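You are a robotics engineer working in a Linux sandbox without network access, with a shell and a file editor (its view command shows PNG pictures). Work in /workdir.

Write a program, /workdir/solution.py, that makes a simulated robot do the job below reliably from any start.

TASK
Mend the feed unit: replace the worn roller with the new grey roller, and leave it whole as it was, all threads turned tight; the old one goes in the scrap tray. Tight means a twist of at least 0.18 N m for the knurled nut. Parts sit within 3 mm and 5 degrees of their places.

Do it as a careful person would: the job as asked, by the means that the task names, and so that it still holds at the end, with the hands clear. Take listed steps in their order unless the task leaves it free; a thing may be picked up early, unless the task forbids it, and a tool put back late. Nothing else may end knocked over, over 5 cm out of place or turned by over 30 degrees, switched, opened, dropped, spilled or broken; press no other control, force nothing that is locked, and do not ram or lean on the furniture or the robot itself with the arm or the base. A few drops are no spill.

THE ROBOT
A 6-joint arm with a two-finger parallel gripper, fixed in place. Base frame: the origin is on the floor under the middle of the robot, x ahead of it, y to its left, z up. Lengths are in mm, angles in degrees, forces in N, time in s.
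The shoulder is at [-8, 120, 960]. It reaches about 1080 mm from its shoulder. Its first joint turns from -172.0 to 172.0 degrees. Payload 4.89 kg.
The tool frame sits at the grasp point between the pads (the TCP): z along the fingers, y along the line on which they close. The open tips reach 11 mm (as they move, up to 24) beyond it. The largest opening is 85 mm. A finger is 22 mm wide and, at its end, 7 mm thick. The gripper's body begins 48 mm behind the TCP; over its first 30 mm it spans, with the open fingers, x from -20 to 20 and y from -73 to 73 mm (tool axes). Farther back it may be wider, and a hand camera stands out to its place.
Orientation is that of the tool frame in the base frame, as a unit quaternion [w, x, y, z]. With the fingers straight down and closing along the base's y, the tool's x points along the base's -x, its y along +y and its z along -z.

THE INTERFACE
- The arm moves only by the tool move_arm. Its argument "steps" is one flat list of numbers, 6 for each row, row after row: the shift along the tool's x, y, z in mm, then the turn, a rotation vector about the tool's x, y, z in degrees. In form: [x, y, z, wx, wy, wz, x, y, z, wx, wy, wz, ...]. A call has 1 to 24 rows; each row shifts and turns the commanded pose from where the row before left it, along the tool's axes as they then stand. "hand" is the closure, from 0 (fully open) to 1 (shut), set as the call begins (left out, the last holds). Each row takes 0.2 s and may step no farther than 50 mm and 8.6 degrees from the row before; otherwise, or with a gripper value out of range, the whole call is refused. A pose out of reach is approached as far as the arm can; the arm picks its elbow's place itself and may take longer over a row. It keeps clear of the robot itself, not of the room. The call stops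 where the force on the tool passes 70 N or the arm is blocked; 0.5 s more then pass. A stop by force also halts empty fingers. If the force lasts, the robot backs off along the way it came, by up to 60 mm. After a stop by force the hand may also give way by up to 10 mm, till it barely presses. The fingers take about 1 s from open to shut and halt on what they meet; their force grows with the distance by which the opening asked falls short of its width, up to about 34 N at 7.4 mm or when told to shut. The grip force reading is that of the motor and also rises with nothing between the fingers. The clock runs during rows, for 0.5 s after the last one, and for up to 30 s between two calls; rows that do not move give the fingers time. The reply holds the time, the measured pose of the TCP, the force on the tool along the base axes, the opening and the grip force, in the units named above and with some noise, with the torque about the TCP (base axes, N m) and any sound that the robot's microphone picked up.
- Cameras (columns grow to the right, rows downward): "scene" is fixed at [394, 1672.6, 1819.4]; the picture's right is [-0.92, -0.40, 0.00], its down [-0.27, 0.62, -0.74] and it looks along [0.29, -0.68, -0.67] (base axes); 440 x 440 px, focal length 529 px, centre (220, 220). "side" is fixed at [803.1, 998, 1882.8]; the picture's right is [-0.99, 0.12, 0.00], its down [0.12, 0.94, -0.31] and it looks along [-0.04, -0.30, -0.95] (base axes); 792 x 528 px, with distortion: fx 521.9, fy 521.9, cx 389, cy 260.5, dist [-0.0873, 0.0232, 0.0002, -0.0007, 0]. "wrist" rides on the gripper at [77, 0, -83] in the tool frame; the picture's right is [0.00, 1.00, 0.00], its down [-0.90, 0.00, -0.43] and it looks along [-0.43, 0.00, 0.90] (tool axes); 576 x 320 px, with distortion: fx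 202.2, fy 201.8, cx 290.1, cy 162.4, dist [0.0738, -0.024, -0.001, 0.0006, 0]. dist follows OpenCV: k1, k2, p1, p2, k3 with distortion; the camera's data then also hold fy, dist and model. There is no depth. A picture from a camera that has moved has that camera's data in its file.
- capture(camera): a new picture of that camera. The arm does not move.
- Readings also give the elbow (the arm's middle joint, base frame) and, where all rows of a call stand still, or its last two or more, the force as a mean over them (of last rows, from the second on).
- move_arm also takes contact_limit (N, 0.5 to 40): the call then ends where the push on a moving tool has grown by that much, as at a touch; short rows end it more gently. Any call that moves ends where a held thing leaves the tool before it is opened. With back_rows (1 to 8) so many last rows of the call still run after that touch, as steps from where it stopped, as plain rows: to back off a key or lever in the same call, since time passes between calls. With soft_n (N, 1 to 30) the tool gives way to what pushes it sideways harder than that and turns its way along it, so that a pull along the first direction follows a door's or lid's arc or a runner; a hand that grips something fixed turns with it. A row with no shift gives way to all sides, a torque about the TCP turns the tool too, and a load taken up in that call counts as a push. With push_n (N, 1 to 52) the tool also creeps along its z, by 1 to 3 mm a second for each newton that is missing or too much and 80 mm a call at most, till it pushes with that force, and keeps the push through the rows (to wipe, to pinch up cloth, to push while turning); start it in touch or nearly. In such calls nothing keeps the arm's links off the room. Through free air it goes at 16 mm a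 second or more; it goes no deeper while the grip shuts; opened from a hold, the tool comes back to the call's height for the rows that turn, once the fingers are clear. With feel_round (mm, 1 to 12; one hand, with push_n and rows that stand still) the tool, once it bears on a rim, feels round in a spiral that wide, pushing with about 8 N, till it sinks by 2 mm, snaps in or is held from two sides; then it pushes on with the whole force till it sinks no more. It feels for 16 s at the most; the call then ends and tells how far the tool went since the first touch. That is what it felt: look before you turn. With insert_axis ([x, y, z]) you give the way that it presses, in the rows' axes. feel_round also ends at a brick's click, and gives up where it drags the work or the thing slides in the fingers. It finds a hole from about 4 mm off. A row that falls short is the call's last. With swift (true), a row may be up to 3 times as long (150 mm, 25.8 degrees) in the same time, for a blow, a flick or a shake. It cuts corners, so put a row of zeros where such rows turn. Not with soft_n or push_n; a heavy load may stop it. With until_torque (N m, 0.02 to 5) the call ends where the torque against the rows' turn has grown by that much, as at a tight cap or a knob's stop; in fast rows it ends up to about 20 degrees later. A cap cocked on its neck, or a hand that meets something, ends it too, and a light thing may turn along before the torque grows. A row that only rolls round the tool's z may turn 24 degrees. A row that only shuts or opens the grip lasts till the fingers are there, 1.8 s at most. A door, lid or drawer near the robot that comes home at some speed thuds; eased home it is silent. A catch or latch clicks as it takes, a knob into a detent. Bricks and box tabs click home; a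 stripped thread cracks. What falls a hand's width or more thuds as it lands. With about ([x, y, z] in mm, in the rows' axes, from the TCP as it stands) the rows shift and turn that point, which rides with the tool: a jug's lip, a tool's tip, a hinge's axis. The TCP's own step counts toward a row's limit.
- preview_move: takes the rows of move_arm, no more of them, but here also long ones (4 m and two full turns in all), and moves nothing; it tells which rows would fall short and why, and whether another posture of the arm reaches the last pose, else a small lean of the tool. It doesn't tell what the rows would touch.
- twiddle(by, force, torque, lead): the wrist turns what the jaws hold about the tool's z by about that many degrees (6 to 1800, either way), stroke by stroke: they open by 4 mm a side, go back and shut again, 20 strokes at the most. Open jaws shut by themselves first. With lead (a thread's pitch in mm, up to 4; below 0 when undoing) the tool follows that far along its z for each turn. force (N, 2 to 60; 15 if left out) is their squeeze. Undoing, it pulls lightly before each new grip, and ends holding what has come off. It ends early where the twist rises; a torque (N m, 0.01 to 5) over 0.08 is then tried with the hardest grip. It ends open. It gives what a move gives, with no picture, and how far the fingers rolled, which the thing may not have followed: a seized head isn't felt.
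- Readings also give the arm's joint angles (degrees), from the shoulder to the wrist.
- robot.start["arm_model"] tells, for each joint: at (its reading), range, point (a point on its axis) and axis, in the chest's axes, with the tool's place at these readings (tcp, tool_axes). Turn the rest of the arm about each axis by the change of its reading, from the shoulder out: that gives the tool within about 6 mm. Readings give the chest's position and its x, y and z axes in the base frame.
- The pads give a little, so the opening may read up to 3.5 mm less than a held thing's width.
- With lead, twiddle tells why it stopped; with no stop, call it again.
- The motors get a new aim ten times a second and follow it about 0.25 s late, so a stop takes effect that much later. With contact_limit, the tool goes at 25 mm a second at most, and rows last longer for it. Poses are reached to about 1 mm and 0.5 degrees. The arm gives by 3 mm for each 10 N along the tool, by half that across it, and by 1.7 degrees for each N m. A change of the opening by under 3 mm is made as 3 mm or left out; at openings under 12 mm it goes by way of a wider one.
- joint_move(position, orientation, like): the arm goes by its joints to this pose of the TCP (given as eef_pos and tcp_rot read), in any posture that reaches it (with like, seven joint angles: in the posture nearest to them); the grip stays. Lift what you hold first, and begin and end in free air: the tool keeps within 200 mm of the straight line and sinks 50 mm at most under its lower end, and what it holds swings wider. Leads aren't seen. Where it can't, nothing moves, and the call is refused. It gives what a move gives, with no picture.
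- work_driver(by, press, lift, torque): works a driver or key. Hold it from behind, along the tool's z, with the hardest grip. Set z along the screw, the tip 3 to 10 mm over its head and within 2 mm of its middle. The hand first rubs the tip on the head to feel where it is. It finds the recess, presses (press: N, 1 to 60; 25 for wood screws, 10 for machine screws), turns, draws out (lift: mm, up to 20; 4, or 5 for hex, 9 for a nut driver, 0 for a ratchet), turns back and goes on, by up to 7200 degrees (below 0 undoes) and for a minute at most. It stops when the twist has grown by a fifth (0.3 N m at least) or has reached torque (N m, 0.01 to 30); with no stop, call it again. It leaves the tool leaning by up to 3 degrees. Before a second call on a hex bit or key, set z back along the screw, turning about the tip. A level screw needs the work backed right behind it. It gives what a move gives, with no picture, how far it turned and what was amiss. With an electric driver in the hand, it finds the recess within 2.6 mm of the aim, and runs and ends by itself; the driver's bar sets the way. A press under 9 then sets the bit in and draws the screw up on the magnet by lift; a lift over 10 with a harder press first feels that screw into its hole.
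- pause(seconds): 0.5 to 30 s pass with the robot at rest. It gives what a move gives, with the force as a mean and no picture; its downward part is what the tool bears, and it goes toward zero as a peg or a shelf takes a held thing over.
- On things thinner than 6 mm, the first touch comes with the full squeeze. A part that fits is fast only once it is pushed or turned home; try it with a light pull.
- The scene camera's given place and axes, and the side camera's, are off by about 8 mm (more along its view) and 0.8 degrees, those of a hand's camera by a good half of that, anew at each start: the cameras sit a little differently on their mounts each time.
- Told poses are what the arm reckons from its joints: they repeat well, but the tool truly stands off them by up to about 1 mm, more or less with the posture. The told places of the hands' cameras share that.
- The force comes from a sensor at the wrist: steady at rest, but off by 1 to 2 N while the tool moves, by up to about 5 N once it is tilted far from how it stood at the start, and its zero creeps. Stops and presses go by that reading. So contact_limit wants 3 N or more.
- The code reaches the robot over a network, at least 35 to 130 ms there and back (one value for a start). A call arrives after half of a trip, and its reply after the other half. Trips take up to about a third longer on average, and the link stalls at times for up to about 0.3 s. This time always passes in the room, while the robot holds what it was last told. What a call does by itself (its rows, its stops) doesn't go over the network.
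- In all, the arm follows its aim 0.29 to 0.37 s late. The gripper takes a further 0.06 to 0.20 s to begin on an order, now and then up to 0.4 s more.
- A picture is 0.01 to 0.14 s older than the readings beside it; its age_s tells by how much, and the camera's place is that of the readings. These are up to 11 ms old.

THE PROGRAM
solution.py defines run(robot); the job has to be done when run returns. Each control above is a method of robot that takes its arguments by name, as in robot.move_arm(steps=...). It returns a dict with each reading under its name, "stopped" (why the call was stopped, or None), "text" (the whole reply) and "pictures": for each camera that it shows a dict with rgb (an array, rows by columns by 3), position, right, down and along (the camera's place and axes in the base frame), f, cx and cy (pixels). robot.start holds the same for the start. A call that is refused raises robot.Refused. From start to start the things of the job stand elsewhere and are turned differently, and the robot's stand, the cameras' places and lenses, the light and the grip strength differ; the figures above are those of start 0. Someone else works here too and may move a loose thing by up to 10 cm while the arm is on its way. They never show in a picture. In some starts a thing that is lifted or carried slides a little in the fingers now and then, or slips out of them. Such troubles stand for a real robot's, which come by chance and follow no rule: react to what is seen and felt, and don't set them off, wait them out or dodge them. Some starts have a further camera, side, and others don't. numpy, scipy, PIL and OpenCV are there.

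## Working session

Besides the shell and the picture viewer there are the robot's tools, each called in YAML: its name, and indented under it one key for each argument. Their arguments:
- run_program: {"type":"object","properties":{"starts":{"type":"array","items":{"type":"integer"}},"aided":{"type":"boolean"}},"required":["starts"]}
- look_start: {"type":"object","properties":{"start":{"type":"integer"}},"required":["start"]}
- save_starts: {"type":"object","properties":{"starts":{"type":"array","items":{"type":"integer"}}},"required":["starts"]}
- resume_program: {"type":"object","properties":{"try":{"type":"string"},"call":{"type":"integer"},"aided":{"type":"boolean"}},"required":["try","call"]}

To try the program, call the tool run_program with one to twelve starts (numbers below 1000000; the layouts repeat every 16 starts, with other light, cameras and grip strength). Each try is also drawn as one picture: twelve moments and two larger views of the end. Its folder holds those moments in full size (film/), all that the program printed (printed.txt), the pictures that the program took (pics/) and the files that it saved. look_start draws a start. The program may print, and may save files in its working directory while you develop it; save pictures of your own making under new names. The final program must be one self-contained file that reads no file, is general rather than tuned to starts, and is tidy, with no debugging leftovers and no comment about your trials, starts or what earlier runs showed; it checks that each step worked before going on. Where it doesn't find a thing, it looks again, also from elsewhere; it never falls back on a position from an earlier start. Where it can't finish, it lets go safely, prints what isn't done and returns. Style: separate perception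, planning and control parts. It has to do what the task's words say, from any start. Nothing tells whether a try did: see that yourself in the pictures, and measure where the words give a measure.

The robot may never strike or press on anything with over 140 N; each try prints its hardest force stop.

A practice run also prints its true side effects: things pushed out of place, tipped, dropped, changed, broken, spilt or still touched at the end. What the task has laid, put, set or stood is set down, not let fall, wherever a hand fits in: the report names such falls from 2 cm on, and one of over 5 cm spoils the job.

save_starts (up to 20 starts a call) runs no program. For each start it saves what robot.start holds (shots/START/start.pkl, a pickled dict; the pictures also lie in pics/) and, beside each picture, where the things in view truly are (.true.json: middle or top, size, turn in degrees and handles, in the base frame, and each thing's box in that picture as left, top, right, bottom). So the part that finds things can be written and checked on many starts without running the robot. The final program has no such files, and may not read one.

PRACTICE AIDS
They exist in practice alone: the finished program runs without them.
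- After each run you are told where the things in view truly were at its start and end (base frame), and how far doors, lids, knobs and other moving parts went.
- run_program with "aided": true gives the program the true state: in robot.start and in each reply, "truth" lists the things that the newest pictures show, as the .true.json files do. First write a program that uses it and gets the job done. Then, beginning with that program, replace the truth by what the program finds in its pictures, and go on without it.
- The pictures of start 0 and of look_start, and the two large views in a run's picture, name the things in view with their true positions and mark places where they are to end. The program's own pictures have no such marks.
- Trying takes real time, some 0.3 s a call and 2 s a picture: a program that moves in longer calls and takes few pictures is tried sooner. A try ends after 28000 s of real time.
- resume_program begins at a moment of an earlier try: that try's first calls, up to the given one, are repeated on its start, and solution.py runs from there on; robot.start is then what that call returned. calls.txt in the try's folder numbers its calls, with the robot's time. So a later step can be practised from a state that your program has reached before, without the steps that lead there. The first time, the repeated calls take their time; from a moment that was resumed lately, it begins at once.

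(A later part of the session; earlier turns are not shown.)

View /workdir/dev/v.png

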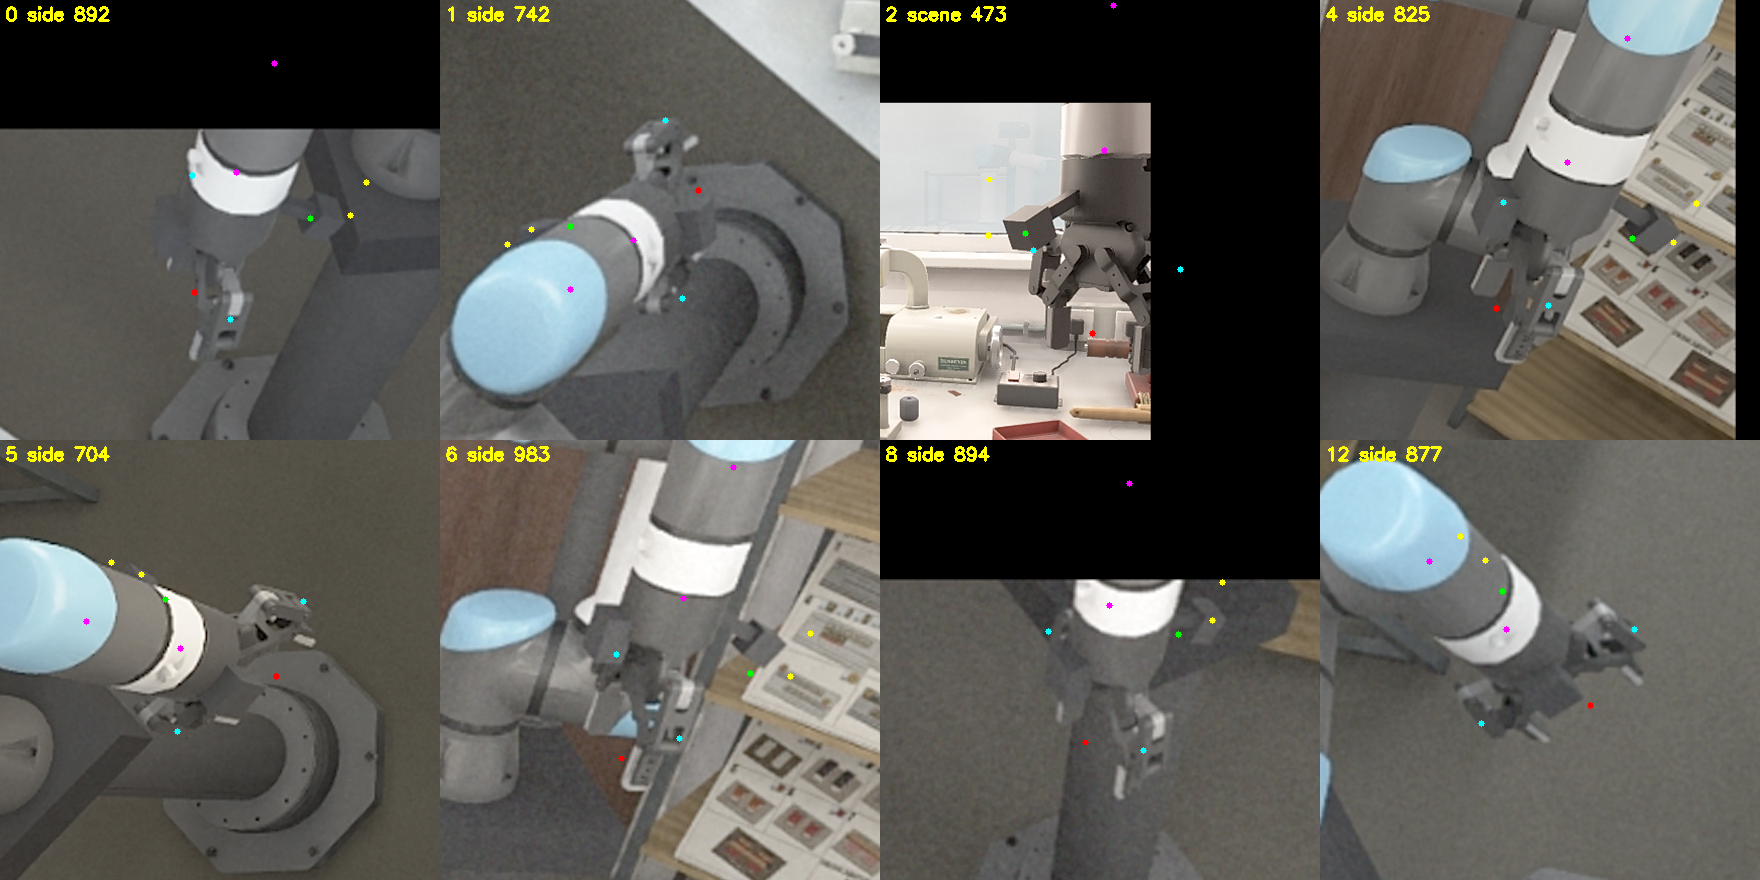

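```bash
cd /workdir; cat > dev/base.py <<'E'
import numpy as np, pickle, time
from scipy.spatial.transform import Rotation as Rot
def quatR(q): return Rot.from_quat([q[1],q[2],q[3],q[0]]).as_matrix()
def rot(v): return Rot.from_rotvec(v,degrees=True).as_matrix()
def axes(yaw,tilt=(0,0,0)): return rot(tilt)@rot([0,0,yaw])@np.diag([-1.,1,-1])
def H(w): return float(np.clip(1-w/85,0,1))
def Rmax(z): return np.hypot(np.sqrt(816.8**2-(z+242.1-960)**2)+100,134)
def az(p): return np.degrees(np.arctan2(p[1],p[0]-60))
def rad(p): return np.hypot(p[1],p[0]-60)
def polar(a,r,z): return np.array([60+r*np.cos(np.radians(a)),r*np.sin(np.radians(a)),z])
def clamp(p,m=12): return polar(az(p),min(rad(p),Rmax(p[2])-m),p[2])
def short(r):
    return ' | '.join(l for l in r['text'].split('\n') if not l.startswith(('chest','elbow','tcp_rot','time','eef','force','moment','opening','grip')))
def T(r):
    t=r['truth']; return t['things'] if isinstance(t,dict) else t
def find(r,name):
    return [x for x in T(r) if x['name']==name]
class Arm:
    def __init__(s,robot):
        s.r=robot; s.last=robot.start; s.shots=[]; s.sync()
    def note(s,r,tag=''):
        s.last=r
        print(tag,'t',r['time'],'pos',r['eef_pos'],'j7',r['joint angles'][6],'F',r['force'],'M',r['moment'],'open',r['opening'],r['grip_force'],'stop',r['stopped'],r.get('sound',''))
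        return r
    def sync(s):
        s.p=np.array(s.last['eef_pos']); s.R=quatR(s.last['tcp_rot']); j=s.last['joint angles']
        y=np.degrees(np.arctan2(-s.R[0,1],s.R[1,1])); s.yaw=y+360*np.round((j[0]-j[6]-y)/360)
        s.tilt=Rot.from_matrix(s.R@axes(s.yaw).T).as_rotvec(degrees=True)
    def go(s,p=None,yaw=None,tilt=(0,0,0),step=45,turn=8.2,wait=0,**kw):
        p=s.p.copy() if p is None else np.array(p,float); yaw=s.yaw if yaw is None else yaw; tilt=np.array(tilt,float)
        ang=abs(yaw-s.yaw)+np.linalg.norm(tilt-s.tilt)
        n=int(max(1,np.ceil(np.linalg.norm(p-s.p)/step),np.ceil(ang/turn)))
        rows=[[0.]*6]*wait; pc,Rc=s.p.copy(),s.R.copy(); p0=s.p.copy()
        for k in np.arange(1,n+1)/n:
            d=np.round(Rc.T@(s.p+k*(p-s.p)-pc),1); w=np.round(Rot.from_matrix(Rc.T@axes(s.yaw+k*(yaw-s.yaw),s.tilt+k*(tilt-s.tilt))).as_rotvec(degrees=True),1)
            rows.append(list(d)+list(w)); pc=pc+Rc@d; Rc=Rc@rot(w)
        for i in range(0,len(rows),24):
            r=s.r.move_arm(steps=[float(v) for row in rows[i:i+24] for v in row],**kw)
            s.note(r,'go %s %.0f'%(np.round(p,1),yaw))
            if r['stopped']:
                if "row's line" in r['stopped']:
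                    d=(p-p0)/np.linalg.norm(p-p0); s.p=p0+d*((np.array(r['eef_pos'])-p0)@d)
                else: s.sync()
                return r
        s.p,s.R,s.yaw,s.tilt=pc,Rc,yaw,tilt
        if np.linalg.norm(np.array(r['eef_pos'])-p)>4: raise RuntimeError('short')
        return r
    def hand(s,h,n=1):
        return s.note(s.r.move_arm(steps=[0.]*6*n,hand=h),'hand')
    def shot(s,tag='',cam='wrist'):
        r=s.r.capture(camera=cam)
        s.shots.append(dict(tag=tag,pic=r['pictures'][cam],reading={k:v for k,v in s.last.items() if k not in('pictures','truth')},truth=r.get('truth')))
        pickle.dump(s.shots,open('shots.pkl','wb'))
        return r
E
cat dev/base.py > solution.py; cat >> solution.py <<'E'
def run(robot):
    a=Arm(robot); t0=time.time(); print('wall',t0)
    c=robot.start['pictures']['scene']; aim=c['position']+c['along']*(850-c['position'][2])/c['along'][2]
    U=find(robot.start,'feed unit')[0]; uy=U['yaw']; U=np.array(U['centre']); G=np.array(find(robot.start,'grey roller')[0]['centre']); S=np.array(find(robot.start,'scrap')[0]['top'])
    print('aim',aim,az(aim),az(U))
    fast=dict(turn=20,swift=True,step=60)
    a.go([a.p[0],a.p[1],1180]); a.go(polar(az(aim),620,1180),az(aim),**fast); a.shot('high')
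    A=az(U); r0=min(rad(U)-10,760); e=np.array([-np.sin(np.radians(A)),np.cos(np.radians(A)),0])
    for dr,de in ((0,0),(-70,0),(0,70),(50,0),(0,-70),(0,-200)):
        a.go(polar(A,r0+dr,1120)+e*de if dr>0 else clamp(polar(A,r0+dr,1120)+e*de),A,**fast); a.shot('stereo')
    for dy in (-90,70,140):
        a.go(clamp([U[0],U[1],1075]),A+dy,**fast); a.shot('cal')
    a.go(clamp([U[0],U[1],1075]),A+30,hand=H(40),**fast)
    for dy in (30,110):
        a.go(clamp([U[0],U[1],945]),A+dy,**fast); r=a.shot('close')
    def where(r,tag):
        g=find(r,'grey roller'); print('  W',tag,[(x['name'][:6],x['centre'],x['yaw'],x['tilt']) for x in T(r) if x['name'] in('grey roller','feed unit','scrap tray')],a.last['eef_pos'])
        return g[0] if g else None
    g=where(r,'close')
    if g: G=np.array(g['centre'])
    if rad(G)>890: print('far'); return
    for k in range(3):
        a.go(clamp([G[0],G[1],945]),A+90,hand=H(50),**fast); a.go([G[0],G[1],870]); g=where(a.shot('hover'),'hover')
        if not g or g['tilt']>10: return
        if np.linalg.norm(np.array(g['centre'])-G)>3:
            G=np.array(g['centre']); a.go(clamp([a.p[0],a.p[1],945])); continue
        a.go([G[0],G[1],815]); a.hand(1.); 
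        a.go([G[0],G[1],870]); a.go(clamp([G[0],G[1],945])); where(a.shot('lift'),'lift')
        Q=clamp([S[0],S[1],945])
        for q in (Q,clamp([G[0],G[1],945]),Q,clamp([G[0],G[1],945])):
            r=a.go(q)
            if r['stopped']: print(short(r)); break
        g=where(a.shot('carried'),'carried')
        if a.last['opening']<20:
            a.note(robot.pause(seconds=2)); where(a.shot('dropped','side'),'dropped'); a.go(clamp([a.p[0],a.p[1],1000]),hand=0.);  where(a.shot('dropped'),'dropped'); break
        a.go([G[0],G[1],835]); a.go([G[0],G[1],810],step=5,contact_limit=4); a.hand(H(50)); a.go([G[0],G[1],870])
    print('real',time.time()-t0)
E
```

```text
(no output)
```

run_program:
  starts: [16,17,19,20,21,22]
  aided: true

```text
start 16: the program ran to its end; ended at 77 s after 75 calls; force stops 0; side effects: none; picture: runs/009_start16/film.png
truly, at the start (base frame, mm): feed unit middle [581.0, 523.0, 831.0], turned -49.0 degrees; drive gear middle [581.0, 523.0, 807.0], turned -49.0 degrees; grey roller middle [726.0, 470.0, 800.0], turned 150.0 degrees; brass bush middle [581.0, 523.0, 858.0], turned -49.0 degrees; bridge plate middle [581.0, 523.0, 869.0], turned -49.0 degrees; knurled nut middle [547.0, 563.0, 881.0], turned -49.0 degrees; knurled nut middle [615.0, 484.0, 881.0], turned -49.0 degrees; worn roller middle [581.0, 523.0, 832.0], turned -49.0 degrees; scrap top [837.0, 369.0, 784.0], turned -60.0 degrees; feed unit leaflet middle [359.0, 768.0, 913.0], turned -47.0 degrees
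truly, at the end (base frame, mm): feed unit middle [581.0, 523.0, 831.0], turned -49.0 degrees; drive gear middle [581.0, 523.0, 807.0], turned -49.0 degrees; grey roller middle [695.0, 446.0, 798.0], turned 126.0 degrees; bridge plate middle [581.0, 523.0, 869.0], turned -49.0 degrees; knurled nut middle [547.0, 563.0, 881.0], turned -49.0 degrees; knurled nut middle [615.0, 484.0, 881.0], turned -49.0 degrees; worn roller middle [581.0, 523.0, 832.0], turned -49.0 degrees; scrap top [837.0, 369.0, 784.0], turned -60.0 degrees; scrap tray middle [837.0, 369.0, 794.0], turned -60.0 degrees; skiver switch middle [958.0, 501.0, 831.0], turned to 9.0 degrees (shut 9.0, open -9.0); chestnut leather offcut middle [884.0, 601.0, 781.0], turned -95.0 degrees; speed dial middle [993.0, 464.0, 834.0], turned to -45.0 degrees (shut -45.0, open 45.0); spindle feed knob middle [857.0, 709.0, 808.0], turned to 0.0 degrees (shut -180.0, open 180.0); wide knurled knob middle [820.0, 752.0, 813.0], turned to 0.0 degrees (shut -180.0, open 180.0); tan leather offcut middle [675.0, 788.0, 781.0], turned -15.0 degrees; hand wheel middle [1039.0, 658.0, 846.0], turned to 0.0 degrees (shut 0.0, open 360.0)
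truly, parts that move: foot lift lever turns from 0 (shut) to 60 (open) degrees: -0 at the start, -0 to -0 on the way, -0 at the end; brown leather turns from 0 (shut) to 80 (open) degrees: 0.6 at the start, 0.6 to 0.6 on the way, 0.6 at the end; small knurled knob turns from -180 (shut) to 180 (open) degrees: 0 at the start, 0 to 0 on the way, 0 at the end; wide knurled knob turns from -180 (shut) to 180 (open) degrees: 0 at the start, 0 to 0 on the way, 0 at the end; spindle feed knob turns from -180 (shut) to 180 (open) degrees: 0 at the start, 0 to 0 on the way, 0 at the end; skiver switch turns from 9 (shut) to -9 (open) degrees: 9 at the start, 9 to 9 on the way, 9 at the end; speed dial turns from -45 (shut) to 45 (open) degrees: -45 at the start, -45 to -45 on the way, -45 at the end; burnishing wheel turns from 0 (shut) to 360 (open) degrees: 0 at the start, 0 to 0 on the way, 0 at the end
en 50.5 0.1 stop None 
go [726. 470. 945.] 135 t 63.6 pos [726.1, 470.2, 944.7] j7 -109.5 F [-0.2, -0.4, -0.1] M [0.07, -0.01, 0.0] open 50.5 0.0 stop None 
go [726. 470. 870.] 135 t 64.8 pos [726.2, 469.7, 870.3] j7 -109.6 F [0.4, 0.0, 0.3] M [0.0, 0.06, 0.01] open 50.0 0.1 stop None 
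  W hover [('feed u', [581.0, 523.0, 831.0], -49.0, 0), ('grey r', [726.0, 471.0, 800.0], 150.0, 0), ('scrap ', [837.0, 369.0, 794.0], -60.0, 0)] [726.2, 469.7, 870.3]
go [726. 470. 815.] 135 t 66.0 pos [726.1, 469.8, 814.7] j7 -109.5 F [-0.2, 0.0, 0.0] M [0.01, -0.01, 0.01] open 50.5 0.1 stop None 
hand t 67.6 pos [726.0, 469.9, 814.9] j7 -109.5 F [0.0, 0.2, 0.5] M [0.01, -0.04, 0.01] open 34.8 36.7 stop None 
go [726. 470. 870.] 135 t 68.8 pos [726.0, 470.0, 869.6] j7 -109.5 F [0.0, 0.2, -1.3] M [-0.01, 0.01, 0.01] open 34.8 36.9 stop None 
go [726. 470. 945.] 135 t 70.0 pos [726.1, 470.1, 944.4] j7 -109.5 F [-0.1, -0.4, -1.3] M [0.07, 0.01, 0.0] open 34.8 36.7 stop None 
  W lift [('feed u', [581.0, 523.0, 831.0], -49.0, 0), ('grey r', [726.0, 470.0, 930.0], 150.0, 0), ('scrap ', [837.0, 369.0, 794.0], -60.0, 0)] [726.1, 470.1, 944.4]
go [837. 369. 945.] 135 t 71.7 pos [836.6, 368.9, 945.1] j7 -118.8 F [-0.2, 0.0, -0.9] M [-0.01, -0.03, 0.01] open 34.8 36.4 stop None 
go [726. 470. 945.] 135 t 73.3 pos [726.2, 470.5, 945.2] j7 -109.5 F [0.2, -0.2, 0.0] M [0.05, 0.03, 0.01] open 0.5 1.4 stop stopped in row 4: the held thing left the tool; the commanded pose is now the measured one 
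joint angles: [25.8, 48.2, 0.0, 50.1, 98.2, 90.0, -109.5] | joints allow a turn about the tool's z of: [280.0, -60.0] | heard: thud | stopped in row 4: the held thing left the tool; the commanded pose is now the measured one
  W carried [('feed u', [581.0, 523.0, 831.0], -49.0, 0), ('grey r', [695.0, 446.0, 798.0], 126.0, 90), ('scrap ', [837.0, 369.0, 794.0], -60.0, 0)] [726.2, 470.5, 945.2]
 t 76.0 pos [726.2, 470.4, 945.2] j7 -109.5 F [0.1, -0.1, -0.3] M [0.04, 0.01, 0.02] open 0.0 27.3 stop None 
  W dropped [('feed u', [581.0, 523.0, 831.0], -49.0, 0), ('grey r', [695.0, 446.0, 798.0], 126.0, 90), ('scrap ', [837.0, 369.0, 794.0], -60.0, 0)] [726.2, 470.4, 945.2]
go [ 726.2  470.5 1000. ] 135 t 77.3 pos [726.2, 470.3, 999.6] j7 -109.5 F [-0.5, 0.0, 0.1] M [0.01, -0.05, 0.01] open 69.2 0.1 stop None 
  W dropped [('feed u', [581.0, 523.0, 831.0], -49.0, 0), ('grey r', [695.0, 446.0, 798.0], 126.0, 90), ('scrap ', [837.0, 369.0, 794.0], -60.0, 0)] [726.2, 470.3, 999.6]
real 94.63346886634827

start 17: the program ran to its end; ended at 57 s after 57 calls; force stops 0; side effects: fu roller on the floor; picture: runs/009_start17/film.png
truly, at the start (base frame, mm): feed unit middle [486.0, 500.0, 831.0], turned -12.0 degrees; drive gear middle [486.0, 500.0, 807.0], turned -12.0 degrees; grey roller middle [606.0, 444.0, 800.0], turned 124.0 degrees; bridge plate middle [486.0, 500.0, 869.0], turned -12.0 degrees; knurled nut middle [435.0, 511.0, 881.0], turned -12.0 degrees; knurled nut middle [537.0, 489.0, 881.0], turned -12.0 degrees; worn roller middle [486.0, 500.0, 832.0], turned -12.0 degrees; scrap top [720.0, 290.0, 784.0], turned -35.0 degrees; feed unit leaflet middle [207.0, 816.0, 913.0], turned -45.0 degrees
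truly, at the end (base frame, mm): feed unit middle [486.0, 500.0, 831.0], turned -12.0 degrees; drive gear middle [486.0, 500.0, 807.0], turned -12.0 degrees; brass bush middle [486.0, 500.0, 858.0], turned -12.0 degrees; bridge plate middle [486.0, 500.0, 869.0], turned -12.0 degrees; knurled nut middle [435.0, 511.0, 881.0], turned -12.0 degrees; knurled nut middle [537.0, 489.0, 881.0], turned -12.0 degrees; worn roller middle [486.0, 500.0, 832.0], turned -12.0 degrees; scrap top [721.0, 289.0, 784.0], turned -35.0 degrees; scrap tray middle [721.0, 289.0, 794.0], turned -35.0 degrees; skiver switch middle [852.0, 466.0, 831.0], turned to 9.0 degrees (shut 9.0, open -9.0); speed dial middle [887.0, 429.0, 834.0], turned to -45.0 degrees (shut -45.0, open 45.0); chestnut leather offcut middle [778.0, 566.0, 781.0], turned -95.0 degrees; bench brush middle [984.0, 244.0, 798.0], turned -45.0 degrees; burnishing wheel middle [1052.0, 405.0, 875.0], turned to 0.0 degrees (shut 0.0, open 360.0); burnisher switch middle [1057.0, 279.0, 817.0], turned to 9.0 degrees (shut 9.0, open -9.0); spindle feed knob middle [751.0, 674.0, 808.0], turned to 0.0 degrees (shut -180.0, open 180.0)
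truly, parts that move: foot lift lever turns from 0 (shut) to 60 (open) degrees: -0 at the start, -0 to -0 on the way, -0 at the end; brown leather turns from 0 (shut) to 80 (open) degrees: 0.6 at the start, 0.6 to 0.6 on the way, 0.6 at the end; small knurled knob turns from -180 (shut) to 180 (open) degrees: 0 at the start, 0 to 0 on the way, 0 at the end; wide knurled knob turns from -180 (shut) to 180 (open) degrees: 0 at the start, 0 to 0 on the way, 0 at the end; roller tilt knob turns from -180 (shut) to 180 (open) degrees: 0 at the start, 0 to 0 on the way, 0 at the end; presser foot slides from 0 (shut) to 8 (open) mm: 0.4 at the start, 0.4 to 0.4 on the way, 0.4 at the end; thickness dial turns from -60 (shut) to 120 (open) degrees: 0 at the start, 0 to 0 on the way, 0 at the end; skiver switch turns from 9 (shut) to -9 (open) degrees: 9 at the start, 9 to 9 on the way, 9 at the end
 0.02] open 49.9 0.1 stop None 
go [606. 444. 870.] 140 t 43.2 pos [606.2, 444.2, 870.1] j7 -111.5 F [0.3, 0.0, -0.3] M [0.0, 0.04, -0.02] open 49.9 0.1 stop None 
go [606. 444. 945.] 140 t 44.3 pos [605.9, 444.1, 945.5] j7 -111.5 F [0.5, 0.4, -0.2] M [-0.07, 0.07, 0.01] open 49.9 0.1 stop None 
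go [606. 444. 870.] 140 t 45.4 pos [605.6, 444.2, 870.1] j7 -111.5 F [-0.2, -0.2, 0.6] M [0.01, -0.02, 0.0] open 49.9 0.0 stop None 
  W hover [('feed u', [486.0, 500.0, 831.0], -12.0, 0), ('grey r', [606.0, 444.0, 800.0], 125.0, 0), ('scrap ', [720.0, 290.0, 794.0], -35.0, 0)] [605.6, 444.2, 870.1]
go [606. 444. 815.] 140 t 46.6 pos [605.8, 444.4, 814.8] j7 -111.5 F [0.6, 0.4, 1.2] M [-0.07, 0.08, 0.01] open 49.9 0.1 stop None 
hand t 48.8 pos [605.8, 444.4, 814.8] j7 -111.5 F [0.6, 0.3, 1.1] M [-0.04, 0.1, 0.0] open 34.8 42.3 stop None 
go [606. 444. 870.] 140 t 50.0 pos [606.2, 444.4, 870.1] j7 -111.5 F [0.2, 0.5, -1.2] M [-0.08, 0.04, 0.0] open 34.8 43.2 stop None 
go [606. 444. 945.] 140 t 51.1 pos [606.0, 444.2, 945.1] j7 -111.5 F [-0.5, 0.2, -1.2] M [-0.03, -0.06, 0.0] open 34.8 43.0 stop None 
  W lift [('feed u', [486.0, 500.0, 831.0], -12.0, 0), ('grey r', [606.0, 444.0, 930.0], 125.0, 0), ('scrap ', [720.0, 290.0, 794.0], -35.0, 0)] [606.0, 444.2, 945.1]
go [720. 290. 945.] 140 t 52.8 pos [705.6, 309.2, 945.3] j7 -125.0 F [0.0, 0.2, 0.6] M [-0.03, 0.01, -0.01] open 0.0 22.5 stop stopped in row 5: the held thing left the tool; the commanded pose is now the measured one 
joint angles: [14.8, 33.2, 0.0, 75.8, 109.0, 89.8, -125.0] | joints allow a turn about the tool's z of: [300.0, -50.0] | heard: thud | stopped in row 5: the held thing left the tool; the commanded pose is now the measured one
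  W carried [('feed u', [486.0, 500.0, 831.0], -12.0, 0), ('grey r', [602.0, 343.0, 798.0], 6.0, 90), ('scrap ', [721.0, 289.0, 794.0], -35.0, 0)] [705.6, 309.2, 945.3]
 t 55.4 pos [705.6, 309.4, 945.4] j7 -124.9 F [0.0, 0.3, 0.6] M [-0.05, 0.0, 0.0] open 0.0 34.7 stop None 
  W dropped [('feed u', [486.0, 500.0, 831.0], -12.0, 0), ('grey r', [416.0, 262.0, 25.0], -86.0, 68), ('scrap ', [721.0, 289.0, 794.0], -35.0, 0)] [705.6, 309.4, 945.4]
go [ 705.6  309.2 1000. ] 140 t 56.8 pos [705.3, 309.4, 999.8] j7 -124.9 F [-0.1, 0.3, 0.1] M [-0.03, -0.01, -0.01] open 72.7 0.1 stop None 
  W dropped [('feed u', [486.0, 500.0, 831.0], -12.0, 0), ('grey r', [766.0, 17.0, 18.0], 70.0, 90), ('scrap ', [721.0, 289.0, 794.0], -35.0, 0)] [705.3, 309.4, 999.8]
real 72.69555234909058

start 19: the program ran to its end; ended at 93 s after 77 calls; force stops 0; side effects: none; picture: runs/009_start19/film.png
truly, at the start (base frame, mm): feed unit middle [573.0, 498.0, 831.0], turned -77.0 degrees; drive gear middle [573.0, 498.0, 807.0], turned -77.0 degrees; grey roller middle [686.0, 390.0, 800.0], turned 124.0 degrees; brass bush middle [573.0, 498.0, 858.0], turned -77.0 degrees; bridge plate middle [573.0, 498.0, 869.0], turned -77.0 degrees; knurled nut middle [562.0, 549.0, 881.0], turned -77.0 degrees; knurled nut middle [585.0, 448.0, 881.0], turned -77.0 degrees; worn roller middle [573.0, 498.0, 832.0], turned -77.0 degrees; scrap top [742.0, 254.0, 784.0], turned -81.0 degrees; feed unit leaflet middle [256.0, 732.0, 913.0], turned -49.0 degrees
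truly, at the end (base frame, mm): feed unit middle [573.0, 498.0, 831.0], turned -77.0 degrees; drive gear middle [573.0, 498.0, 807.0], turned -77.0 degrees; grey roller middle [686.0, 390.0, 800.0], turned 123.0 degrees; bridge plate middle [573.0, 498.0, 869.0], turned -77.0 degrees; knurled nut middle [562.0, 549.0, 881.0], turned -77.0 degrees; knurled nut middle [585.0, 448.0, 881.0], turned -77.0 degrees; worn roller middle [573.0, 498.0, 832.0], turned -77.0 degrees; scrap top [742.0, 254.0, 784.0], turned -81.0 degrees; scrap tray middle [742.0, 254.0, 794.0], turned -81.0 degrees; chestnut leather offcut middle [848.0, 495.0, 781.0], turned -95.0 degrees; skiver switch middle [923.0, 395.0, 831.0], turned to 9.0 degrees (shut 9.0, open -9.0); spindle feed knob middle [822.0, 603.0, 808.0], turned to 0.0 degrees (shut -180.0, open 180.0); speed dial middle [957.0, 358.0, 834.0], turned to -45.0 degrees (shut -45.0, open 45.0); wide knurled knob middle [785.0, 646.0, 813.0], turned to 0.0 degrees (shut -180.0, open 180.0); small knurled knob middle [719.0, 724.0, 839.0], turned to 0.0 degrees (shut -180.0, open 180.0); brown leather middle [713.0, 742.0, 879.0], turned to 0.6 degrees (shut 0.0, open 80.0)
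truly, parts that move: foot lift lever turns from 0 (shut) to 60 (open) degrees: -0 at the start, -0 to -0 on the way, -0 at the end; brown leather turns from 0 (shut) to 80 (open) degrees: 0.6 at the start, 0.6 to 0.6 on the way, 0.6 at the end; small knurled knob turns from -180 (shut) to 180 (open) degrees: 0 at the start, 0 to 0 on the way, 0 at the end; presser foot slides from 0 (shut) to 8 (open) mm: 0.4 at the start, 0.4 to 0.4 on the way, 0.4 at the end; thickness dial turns from -60 (shut) to 120 (open) degrees: 0 at the start, 0 to 0 on the way, 0 at the end; brown leather turns from 0 (shut) to 80 (open) degrees: -0.5 at the start, -0.5 to -0.5 on the way, -0.5 at the end; brown leather turns from 0 (shut) to 80 (open) degrees: 0.6 at the start, 0.6 to 0.6 on the way, 0.6 at the end; roller tilt knob turns from -180 (shut) to 180 (open) degrees: 0 at the start, 0 to 0 on the way, 0 at the end
45.] 134 t 73.1 pos [685.9, 390.3, 945.6] j7 -112.5 F [-0.4, -0.1, 0.2] M [0.01, -0.03, -0.02] open 50.5 0.0 stop None 
go [686. 390. 870.] 134 t 74.1 pos [686.4, 390.5, 870.4] j7 -112.5 F [-0.5, 0.6, 0.5] M [-0.09, -0.05, -0.02] open 50.5 0.2 stop None 
  W hover [('feed u', [573.0, 498.0, 831.0], -77.0, 0), ('grey r', [686.0, 390.0, 800.0], 123.0, 0), ('scrap ', [742.0, 254.0, 794.0], -81.0, 0)] [686.4, 390.5, 870.4]
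go [686. 390. 815.] 134 t 75.2 pos [685.8, 390.2, 815.2] j7 -112.5 F [0.5, 0.0, 0.5] M [-0.01, 0.09, 0.02] open 50.5 0.0 stop None 
hand t 76.6 pos [685.8, 390.1, 815.2] j7 -112.5 F [0.1, 0.0, 0.6] M [-0.01, 0.04, 0.01] open 35.3 39.8 stop None 
go [686. 390. 870.] 134 t 77.7 pos [685.8, 390.1, 869.7] j7 -112.5 F [0.0, -0.2, -0.8] M [0.01, 0.03, -0.01] open 35.3 40.0 stop None 
go [686. 390. 945.] 134 t 78.7 pos [686.0, 390.3, 944.7] j7 -112.5 F [-0.5, -0.9, -1.5] M [0.11, -0.05, -0.01] open 35.3 39.8 stop None 
  W lift [('feed u', [573.0, 498.0, 831.0], -77.0, 0), ('grey r', [686.0, 390.0, 930.0], 123.0, 0), ('scrap ', [742.0, 254.0, 794.0], -81.0, 0)] [686.0, 390.3, 944.7]
go [742. 254. 945.] 134 t 80.2 pos [742.3, 253.9, 944.9] j7 -124.2 F [0.4, -0.6, -1.0] M [0.06, 0.08, -0.01] open 35.3 39.7 stop None 
go [686. 390. 945.] 134 t 82.5 pos [686.1, 389.9, 945.1] j7 -112.5 F [-0.1, -0.5, -0.9] M [0.06, 0.01, 0.01] open 35.3 40.1 stop None 
go [742. 254. 945.] 134 t 84.8 pos [741.8, 254.0, 944.8] j7 -124.2 F [-0.2, -0.1, -0.9] M [0.02, 0.01, 0.0] open 35.3 40.0 stop None 
go [686. 390. 945.] 134 t 87.0 pos [686.8, 389.4, 945.0] j7 -112.6 F [-0.3, -0.6, -1.0] M [0.07, 0.0, 0.0] open 35.3 39.9 stop None 
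  W carried [('feed u', [573.0, 498.0, 831.0], -77.0, 0), ('grey r', [687.0, 389.0, 930.0], 123.0, 0), ('scrap ', [742.0, 254.0, 794.0], -81.0, 0)] [686.8, 389.4, 945.0]
go [686. 390. 835.] 134 t 89.2 pos [686.2, 390.0, 835.3] j7 -112.5 F [-0.3, -0.6, -1.1] M [0.08, -0.02, -0.01] open 35.3 40.2 stop None 
go [686. 390. 810.] 134 t 91.1 pos [685.9, 390.1, 815.2] j7 -112.5 F [0.4, -0.6, 0.6] M [0.08, 0.07, 0.01] open 35.3 40.0 stop stopped in row 6: the force on the tool changed by as much as was asked; the commanded pose now lies on the row's line, as far along as the tool got 
hand t 92.2 pos [685.9, 390.1, 815.2] j7 -112.5 F [0.2, -0.5, -0.2] M [0.07, 0.06, 0.0] open 50.5 0.0 stop None 
go [686. 390. 870.] 134 t 93.2 pos [686.1, 389.9, 870.1] j7 -112.5 F [-0.3, 0.1, 0.7] M [-0.03, -0.02, -0.01] open 50.5 0.0 stop None 
real 108.2280604839325

start 20: the program ran to its end; ended at 91 s after 77 calls; force stops 0; side effects: none; picture: runs/009_start20/film.png
truly, at the start (base frame, mm): feed unit middle [593.0, 500.0, 831.0], turned -31.0 degrees; drive gear middle [593.0, 500.0, 807.0], turned -31.0 degrees; grey roller middle [656.0, 396.0, 800.0], turned 123.0 degrees; bridge plate middle [593.0, 500.0, 869.0], turned -31.0 degrees; knurled nut middle [548.0, 527.0, 881.0], turned -31.0 degrees; knurled nut middle [637.0, 473.0, 881.0], turned -31.0 degrees; worn roller middle [593.0, 500.0, 832.0], turned -31.0 degrees; scrap top [775.0, 231.0, 784.0], turned -26.0 degrees; feed unit leaflet middle [339.0, 680.0, 913.0], turned -46.0 degrees
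truly, at the end (base frame, mm): feed unit middle [593.0, 500.0, 831.0], turned -31.0 degrees; drive gear middle [593.0, 500.0, 807.0], turned -31.0 degrees; grey roller middle [656.0, 396.0, 800.0], turned 123.0 degrees; brass bush middle [593.0, 500.0, 858.0], turned -31.0 degrees; bridge plate middle [593.0, 500.0, 869.0], turned -31.0 degrees; knurled nut middle [548.0, 527.0, 881.0], turned -31.0 degrees; knurled nut middle [637.0, 473.0, 881.0], turned -31.0 degrees; worn roller middle [593.0, 500.0, 832.0], turned -31.0 degrees; scrap top [775.0, 231.0, 784.0], turned -26.0 degrees; scrap tray middle [775.0, 231.0, 794.0], turned -26.0 degrees; chestnut leather offcut middle [848.0, 495.0, 781.0], turned -95.0 degrees; skiver switch middle [923.0, 395.0, 831.0], turned to 9.0 degrees (shut 9.0, open -9.0); spindle feed knob middle [822.0, 603.0, 808.0], turned to 0.0 degrees (shut -180.0, open 180.0); wide knurled knob middle [785.0, 646.0, 813.0], turned to 0.0 degrees (shut -180.0, open 180.0); tan leather offcut middle [640.0, 682.0, 781.0], turned -15.0 degrees; speed dial middle [957.0, 358.0, 834.0], turned to -45.0 degrees (shut -45.0, open 45.0)
truly, parts that move: foot lift lever turns from 0 (shut) to 60 (open) degrees: -0 at the start, -0 to -0 on the way, -0 at the end; brown leather turns from 0 (shut) to 80 (open) degrees: 0.6 at the start, 0.6 to 0.6 on the way, 0.6 at the end; small knurled knob turns from -180 (shut) to 180 (open) degrees: 0 at the start, 0 to 0 on the way, 0 at the end; presser foot slides from 0 (shut) to 8 (open) mm: 0.4 at the start, 0.4 to 0.4 on the way, 0.4 at the end; thickness dial turns from -60 (shut) to 120 (open) degrees: 0 at the start, 0 to 0 on the way, 0 at the end; wide knurled knob turns from -180 (shut)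 to 180 (open) degrees: 0 at the start, 0 to 0 on the way, 0 at the end; brown leather turns from 0 (shut) to 80 (open) degrees: 0.6 at the start, 0.6 to 0.6 on the way, 0.6 at the end; brown leather turns from 0 (shut) to 80 (open) degrees: -0.5 at the start, -0.5 to -0.5 on the way, -0.5 at the end
5 pos [656.3, 395.7, 945.4] j7 -110.2 F [-0.5, 0.0, -0.2] M [-0.03, -0.09, -0.02] open 49.6 0.1 stop None 
go [656. 396. 870.] 133 t 72.8 pos [656.5, 396.1, 870.4] j7 -110.2 F [-0.3, -0.2, 0.3] M [0.01, -0.07, 0.01] open 49.6 0.1 stop None 
  W hover [('feed u', [593.0, 500.0, 831.0], -31.0, 0), ('grey r', [656.0, 396.0, 800.0], 123.0, 0), ('scrap ', [775.0, 231.0, 794.0], -26.0, 0)] [656.5, 396.1, 870.4]
go [656. 396. 815.] 133 t 74.1 pos [655.9, 395.8, 815.6] j7 -110.2 F [-0.6, 0.2, 0.2] M [-0.06, -0.1, -0.02] open 49.6 0.1 stop None 
hand t 75.5 pos [656.0, 395.7, 815.2] j7 -110.2 F [-0.5, 0.0, 0.7] M [-0.03, -0.07, -0.02] open 35.1 35.7 stop None 
go [656. 396. 870.] 133 t 76.7 pos [655.9, 395.7, 869.9] j7 -110.2 F [-0.7, -0.3, -1.2] M [0.03, -0.14, -0.04] open 35.1 35.6 stop None 
go [656. 396. 945.] 133 t 77.9 pos [656.1, 395.8, 945.3] j7 -110.2 F [0.0, 0.2, -1.6] M [-0.04, -0.01, -0.04] open 35.1 35.5 stop None 
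  W lift [('feed u', [593.0, 500.0, 831.0], -31.0, 0), ('grey r', [656.0, 396.0, 930.0], 123.0, 0), ('scrap ', [775.0, 231.0, 794.0], -26.0, 0)] [656.1, 395.8, 945.3]
go [775. 231. 945.] 133 t 79.8 pos [775.1, 231.3, 945.1] j7 -125.4 F [-0.3, 0.2, -1.2] M [-0.05, -0.04, 0.0] open 35.1 35.7 stop None 
go [656. 396. 945.] 133 t 81.6 pos [656.5, 395.7, 945.5] j7 -110.3 F [-0.4, 0.1, -0.7] M [-0.01, -0.07, -0.01] open 35.1 36.0 stop None 
go [775. 231. 945.] 133 t 83.5 pos [774.4, 231.2, 945.2] j7 -125.3 F [-0.4, 0.1, -1.1] M [-0.02, -0.08, -0.03] open 35.1 35.9 stop None 
go [656. 396. 945.] 133 t 85.2 pos [656.1, 395.6, 945.7] j7 -110.2 F [-0.4, -0.4, -1.2] M [0.06, -0.06, 0.01] open 35.1 35.6 stop None 
  W carried [('feed u', [593.0, 500.0, 831.0], -31.0, 0), ('grey r', [656.0, 396.0, 930.0], 123.0, 0), ('scrap ', [775.0, 231.0, 794.0], -26.0, 0)] [656.1, 395.6, 945.7]
go [656. 396. 835.] 133 t 86.8 pos [655.7, 395.7, 834.9] j7 -110.2 F [0.0, 0.0, -1.0] M [-0.04, -0.03, -0.01] open 35.1 36.1 stop None 
go [656. 396. 810.] 133 t 88.7 pos [656.3, 395.7, 815.1] j7 -110.2 F [-0.1, 0.3, 1.1] M [-0.04, -0.04, 0.0] open 35.1 36.0 stop stopped in row 5: the force on the tool changed by as much as was asked; the commanded pose now lies on the row's line, as far along as the tool got 
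hand t 90.1 pos [656.3, 395.7, 815.1] j7 -110.2 F [-0.2, 0.2, 0.8] M [-0.04, -0.04, 0.0] open 49.6 0.1 stop None 
go [656. 396. 870.] 133 t 91.3 pos [656.0, 395.7, 869.3] j7 -110.2 F [0.1, -0.3, -0.5] M [0.01, 0.02, -0.03] open 49.6 0.0 stop None 
real 91.37149786949158

start 21: the program ran to its end; ended at 96 s after 77 calls; force stops 0; side effects: none; picture: runs/009_start21/film.png
truly, at the start (base frame, mm): feed unit middle [633.0, 657.0, 831.0], turned 20.0 degrees; drive gear middle [633.0, 657.0, 807.0], turned 20.0 degrees; grey roller middle [674.0, 548.0, 800.0], turned 126.0 degrees; bridge plate middle [633.0, 657.0, 869.0], turned 20.0 degrees; knurled nut middle [584.0, 639.0, 881.0], turned 20.0 degrees; knurled nut middle [681.0, 675.0, 881.0], turned 20.0 degrees; worn roller middle [633.0, 657.0, 832.0], turned 20.0 degrees; scrap top [774.0, 342.0, 784.0], turned -54.0 degrees; feed unit leaflet middle [242.0, 819.0, 913.0], turned -43.0 degrees
truly, at the end (base frame, mm): feed unit middle [633.0, 657.0, 831.0], turned 20.0 degrees; drive gear middle [633.0, 657.0, 807.0], turned 20.0 degrees; grey roller middle [674.0, 547.0, 800.0], turned 125.0 degrees; bridge plate middle [633.0, 657.0, 869.0], turned 20.0 degrees; knurled nut middle [584.0, 639.0, 881.0], turned 20.0 degrees; knurled nut middle [681.0, 675.0, 881.0], turned 20.0 degrees; worn roller middle [633.0, 657.0, 832.0], turned 20.0 degrees; scrap top [774.0, 342.0, 784.0], turned -54.0 degrees; chestnut leather offcut middle [813.0, 601.0, 781.0], turned -95.0 degrees; spindle feed knob middle [787.0, 709.0, 808.0], turned to 0.0 degrees (shut -180.0, open 180.0); skiver switch middle [887.0, 501.0, 831.0], turned to 9.0 degrees (shut 9.0, open -9.0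); wide knurled knob middle [749.0, 752.0, 813.0], turned to 0.0 degrees (shut -180.0, open 180.0); scrap tray middle [774.0, 342.0, 794.0], turned -54.0 degrees; tan leather offcut middle [605.0, 788.0, 781.0], turned -15.0 degrees; speed dial middle [922.0, 464.0, 834.0], turned to -45.0 degrees (shut -45.0, open 45.0); small knurled knob middle [683.0, 830.0, 839.0], turned to 0.0 degrees (shut -180.0, open 180.0)
truly, parts that move: foot lift lever turns from 0 (shut) to 60 (open) degrees: -0 at the start, -0 to -0 on the way, -0 at the end; brown leather turns from 0 (shut) to 80 (open) degrees: 0.6 at the start, 0.6 to 0.6 on the way, 0.6 at the end; small knurled knob turns from -180 (shut) to 180 (open) degrees: 0 at the start, 0 to 0 on the way, 0 at the end; wide knurled knob turns from -180 (shut) to 180 (open) degrees: 0 at the start, 0 to 0 on the way, 0 at the end; presser foot slides from 0 (shut) to 8 (open) mm: 0.4 at the start, 0.4 to 0.4 on the way, 0.4 at the end; thickness dial turns from -60 (shut) to 120 (open) degrees: 0 at the start, 0 to 0 on the way, 0 at the end; brown leather turns from 0 (shut) to 80 (open) degrees: 0.6 at the start, 0.6 to 0.6 on the way, 0.6 at the end; roller tilt knob turns from -180 (shut) to 180 (open) degrees: 0 at the start, 0 to 0 on the way, 0 at the end
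8. 945.] 139 t 72.7 pos [673.8, 547.8, 944.8] j7 -106.7 F [-0.2, 0.4, -0.1] M [-0.05, -0.03, -0.01] open 50.1 0.0 stop None 
go [674. 548. 870.] 139 t 73.8 pos [674.0, 548.0, 870.3] j7 -106.7 F [-0.7, 0.1, 0.5] M [-0.02, -0.11, 0.01] open 50.4 0.1 stop None 
  W hover [('feed u', [633.0, 657.0, 831.0], 20.0, 0), ('grey r', [674.0, 548.0, 800.0], 126.0, 0), ('scrap ', [774.0, 342.0, 794.0], -54.0, 0)] [674.0, 548.0, 870.3]
go [674. 548. 815.] 139 t 75.1 pos [673.9, 548.0, 814.7] j7 -106.7 F [-0.2, 0.2, 0.1] M [-0.05, -0.04, 0.01] open 50.1 0.2 stop None 
hand t 76.7 pos [673.9, 547.9, 814.9] j7 -106.7 F [-0.2, -0.5, 0.4] M [0.02, 0.02, 0.0] open 34.8 42.8 stop None 
go [674. 548. 870.] 139 t 77.8 pos [673.8, 548.3, 869.9] j7 -106.7 F [0.2, -0.2, -1.2] M [0.02, 0.02, -0.01] open 34.8 42.5 stop None 
go [674. 548. 945.] 139 t 78.9 pos [673.9, 548.1, 944.3] j7 -106.7 F [0.3, -0.1, -1.7] M [0.02, 0.04, -0.01] open 34.8 43.2 stop None 
  W lift [('feed u', [633.0, 657.0, 831.0], 20.0, 0), ('grey r', [674.0, 548.0, 930.0], 125.0, 0), ('scrap ', [774.0, 342.0, 794.0], -54.0, 0)] [673.9, 548.1, 944.3]
go [774. 342. 945.] 139 t 81.2 pos [773.7, 341.2, 944.5] j7 -123.3 F [0.0, 0.9, -1.4] M [-0.14, 0.01, -0.01] open 34.8 42.7 stop None 
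go [674. 548. 945.] 139 t 84.0 pos [673.9, 547.7, 945.0] j7 -106.8 F [0.2, -0.2, -1.1] M [0.04, 0.0, -0.01] open 34.8 43.1 stop None 
go [774. 342. 945.] 139 t 86.8 pos [773.7, 342.9, 944.0] j7 -123.2 F [-0.7, 0.4, -1.0] M [-0.05, -0.11, 0.0] open 34.8 43.0 stop None 
go [674. 548. 945.] 139 t 89.5 pos [674.6, 547.7, 944.4] j7 -106.8 F [0.4, -0.3, -1.0] M [0.04, 0.06, 0.0] open 34.8 42.6 stop None 
  W carried [('feed u', [633.0, 657.0, 831.0], 20.0, 0), ('grey r', [674.0, 548.0, 930.0], 125.0, 0), ('scrap ', [774.0, 342.0, 794.0], -54.0, 0)] [674.6, 547.7, 944.4]
go [674. 548. 835.] 139 t 91.0 pos [674.8, 547.7, 834.5] j7 -106.8 F [0.2, -0.2, -1.1] M [0.02, 0.01, 0.02] open 34.8 42.6 stop None 
go [674. 548. 810.] 139 t 93.0 pos [674.3, 547.4, 814.9] j7 -106.8 F [0.4, -0.6, 0.4] M [0.1, 0.0, 0.01] open 34.8 42.7 stop stopped in row 5: the force on the tool changed by as much as was asked; the commanded pose now lies on the row's line, as far along as the tool got 
hand t 95.1 pos [674.1, 548.2, 814.7] j7 -106.7 F [-0.1, 0.0, 0.5] M [-0.02, -0.02, 0.01] open 50.1 0.1 stop None 
go [674. 548. 870.] 139 t 96.3 pos [673.7, 548.0, 869.8] j7 -106.7 F [-0.2, -0.4, -0.3] M [0.06, -0.04, -0.01] open 50.1 0.0 stop None 
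real 103.94019436836243

start 22: the program ran to its end; ended at 56 s after 51 calls; force stops 0; side effects: none; picture: runs/009_start22/film.png
truly, at the start (base frame, mm): feed unit middle [640.0, 659.0, 831.0], turned -61.0 degrees; drive gear middle [640.0, 659.0, 807.0], turned -61.0 degrees; grey roller middle [641.0, 479.0, 800.0], turned 127.0 degrees; brass bush middle [640.0, 659.0, 858.0], turned -61.0 degrees; bridge plate middle [640.0, 659.0, 869.0], turned -61.0 degrees; knurled nut middle [615.0, 705.0, 881.0], turned -61.0 degrees; knurled nut middle [665.0, 613.0, 881.0], turned -61.0 degrees; worn roller middle [640.0, 659.0, 832.0], turned -61.0 degrees; scrap top [801.0, 312.0, 784.0], turned -57.0 degrees; feed unit leaflet middle [299.0, 766.0, 913.0], turned -51.0 degrees
truly, at the end (base frame, mm): feed unit middle [640.0, 659.0, 831.0], turned -61.0 degrees; drive gear middle [640.0, 659.0, 807.0], turned -61.0 degrees; grey roller middle [557.0, 529.0, 800.0], turned 122.0 degrees; brass bush middle [640.0, 659.0, 858.0], turned -61.0 degrees; bridge plate middle [640.0, 659.0, 869.0], turned -61.0 degrees; knurled nut middle [615.0, 705.0, 881.0], turned -61.0 degrees; knurled nut middle [665.0, 613.0, 881.0], turned -61.0 degrees; worn roller middle [640.0, 659.0, 832.0], turned -61.0 degrees; scrap top [801.0, 312.0, 784.0], turned -57.0 degrees; tan leather offcut middle [605.0, 788.0, 781.0], turned -15.0 degrees; chestnut leather offcut middle [813.0, 601.0, 781.0], turned -95.0 degrees; spindle feed knob middle [787.0, 709.0, 808.0], turned to 0.0 degrees (shut -180.0, open 180.0); wide knurled knob middle [749.0, 752.0, 813.0], turned to 0.0 degrees (shut -180.0, open 180.0); chestnut trial strip middle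 [520.0, 838.0, 781.0], turned -49.0 degrees; small knurled knob middle [683.0, 830.0, 839.0], turned to 0.0 degrees (shut -180.0, open 180.0); skiver switch middle [887.0, 501.0, 831.0], turned to 9.0 degrees (shut 9.0, open -9.0)
truly, parts that move: foot lift lever turns from 0 (shut) to 60 (open) degrees: -0 at the start, -0 to -0 on the way, -0 at the end; brown leather turns from 0 (shut) to 80 (open) degrees: 0.6 at the start, 0.6 to 0.6 on the way, 0.6 at the end; small knurled knob turns from -180 (shut) to 180 (open) degrees: 0 at the start, 0 to 0 on the way, 0 at the end; wide knurled knob turns from -180 (shut) to 180 (open) degrees: 0 at the start, 0 to 0 on the way, 0 at the end; presser foot slides from 0 (shut) to 8 (open) mm: 0.4 at the start, 0.4 to 0.4 on the way, 0.4 at the end; thickness dial turns from -60 (shut) to 120 (open) degrees: 0 at the start, 0 to 0 on the way, 0 at the end; brown leather turns from 0 (shut) to 80 (open) degrees: 0.6 at the start, 0.6 to 0.6 on the way, 0.6 at the end; brown leather turns from 0 (shut) to 80 (open) degrees: -0.5 at the start, -0.5 to -0.5 on the way, -0.5 at the end
70.4]
go [601. 502. 945.] 139 t 33.0 pos [601.4, 502.5, 945.4] j7 -106.2 F [0.2, 0.6, 0.2] M [-0.09, 0.02, -0.01] open 50.3 0.0 stop None 
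go [556. 528. 945.] 139 t 34.0 pos [555.9, 527.8, 945.2] j7 -102.4 F [0.2, 0.3, 0.1] M [-0.02, 0.03, 0.01] open 50.3 0.0 stop None 
go [556. 528. 870.] 139 t 35.1 pos [556.4, 527.9, 870.4] j7 -102.5 F [1.1, 0.2, 0.2] M [-0.03, 0.14, 0.01] open 50.3 0.0 stop None 
  W hover [('feed u', [640.0, 659.0, 831.0], -61.0, 0), ('grey r', [556.0, 528.0, 800.0], 121.0, 0)] [556.4, 527.9, 870.4]
go [556. 528. 815.] 139 t 36.3 pos [556.9, 528.3, 815.4] j7 -102.5 F [0.9, 0.4, 0.7] M [-0.05, 0.11, 0.01] open 50.3 0.0 stop None 
hand t 37.9 pos [556.8, 528.2, 815.4] j7 -102.5 F [0.6, 0.2, 0.8] M [-0.03, 0.05, 0.0] open 34.7 42.9 stop None 
go [556. 528. 870.] 139 t 39.0 pos [556.1, 528.3, 870.3] j7 -102.5 F [0.7, 0.3, -1.0] M [-0.03, 0.1, -0.01] open 34.7 42.8 stop None 
go [556. 528. 945.] 139 t 40.1 pos [556.1, 528.3, 944.9] j7 -102.5 F [0.3, 0.4, -1.6] M [-0.09, 0.02, -0.01] open 34.7 43.2 stop None 
  W lift [('feed u', [640.0, 659.0, 831.0], -61.0, 0), ('grey r', [556.0, 528.0, 930.0], 122.0, 0)] [556.1, 528.3, 944.9]
go [801. 312. 945.] 139 t 42.5 pos [801.7, 312.2, 945.2] j7 -125.4 F [0.3, 0.1, -1.1] M [-0.03, 0.02, -0.01] open 34.7 42.7 stop None 
go [556. 528. 945.] 139 t 44.9 pos [556.2, 529.0, 944.9] j7 -102.4 F [1.0, -0.4, -0.5] M [0.05, 0.15, -0.01] open 34.7 43.3 stop None 
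go [801. 312. 945.] 139 t 47.2 pos [801.1, 311.9, 945.2] j7 -125.4 F [0.2, 0.6, -1.2] M [-0.09, 0.01, 0.01] open 34.7 42.9 stop None 
go [556. 528. 945.] 139 t 49.7 pos [556.4, 528.2, 945.0] j7 -102.5 F [0.7, -0.1, -0.6] M [0.01, 0.08, 0.01] open 34.7 43.0 stop None 
  W carried [('feed u', [640.0, 659.0, 831.0], -61.0, 0), ('grey r', [557.0, 528.0, 930.0], 122.0, 0)] [556.4, 528.2, 945.0]
go [556. 528. 835.] 139 t 51.1 pos [556.4, 528.8, 835.3] j7 -102.5 F [0.0, 0.1, -0.5] M [-0.02, 0.0, -0.02] open 34.7 42.7 stop None 
go [556. 528. 810.] 139 t 53.2 pos [557.0, 528.7, 815.5] j7 -102.5 F [0.8, 0.0, 1.0] M [0.01, 0.09, 0.01] open 34.7 42.8 stop stopped in row 6: the force on the tool changed by as much as was asked; the commanded pose now lies on the row's line, as far along as the tool got 
hand t 54.6 pos [557.0, 528.7, 815.5] j7 -102.5 F [0.6, 0.0, 1.0] M [0.0, 0.08, 0.0] open 49.9 0.1 stop None 
go [556. 528. 870.] 139 t 55.7 pos [556.3, 528.0, 869.7] j7 -102.5 F [1.5, 0.3, 0.2] M [-0.05, 0.2, -0.01] open 49.9 0.1 stop None 
real 64.82363796234131
```

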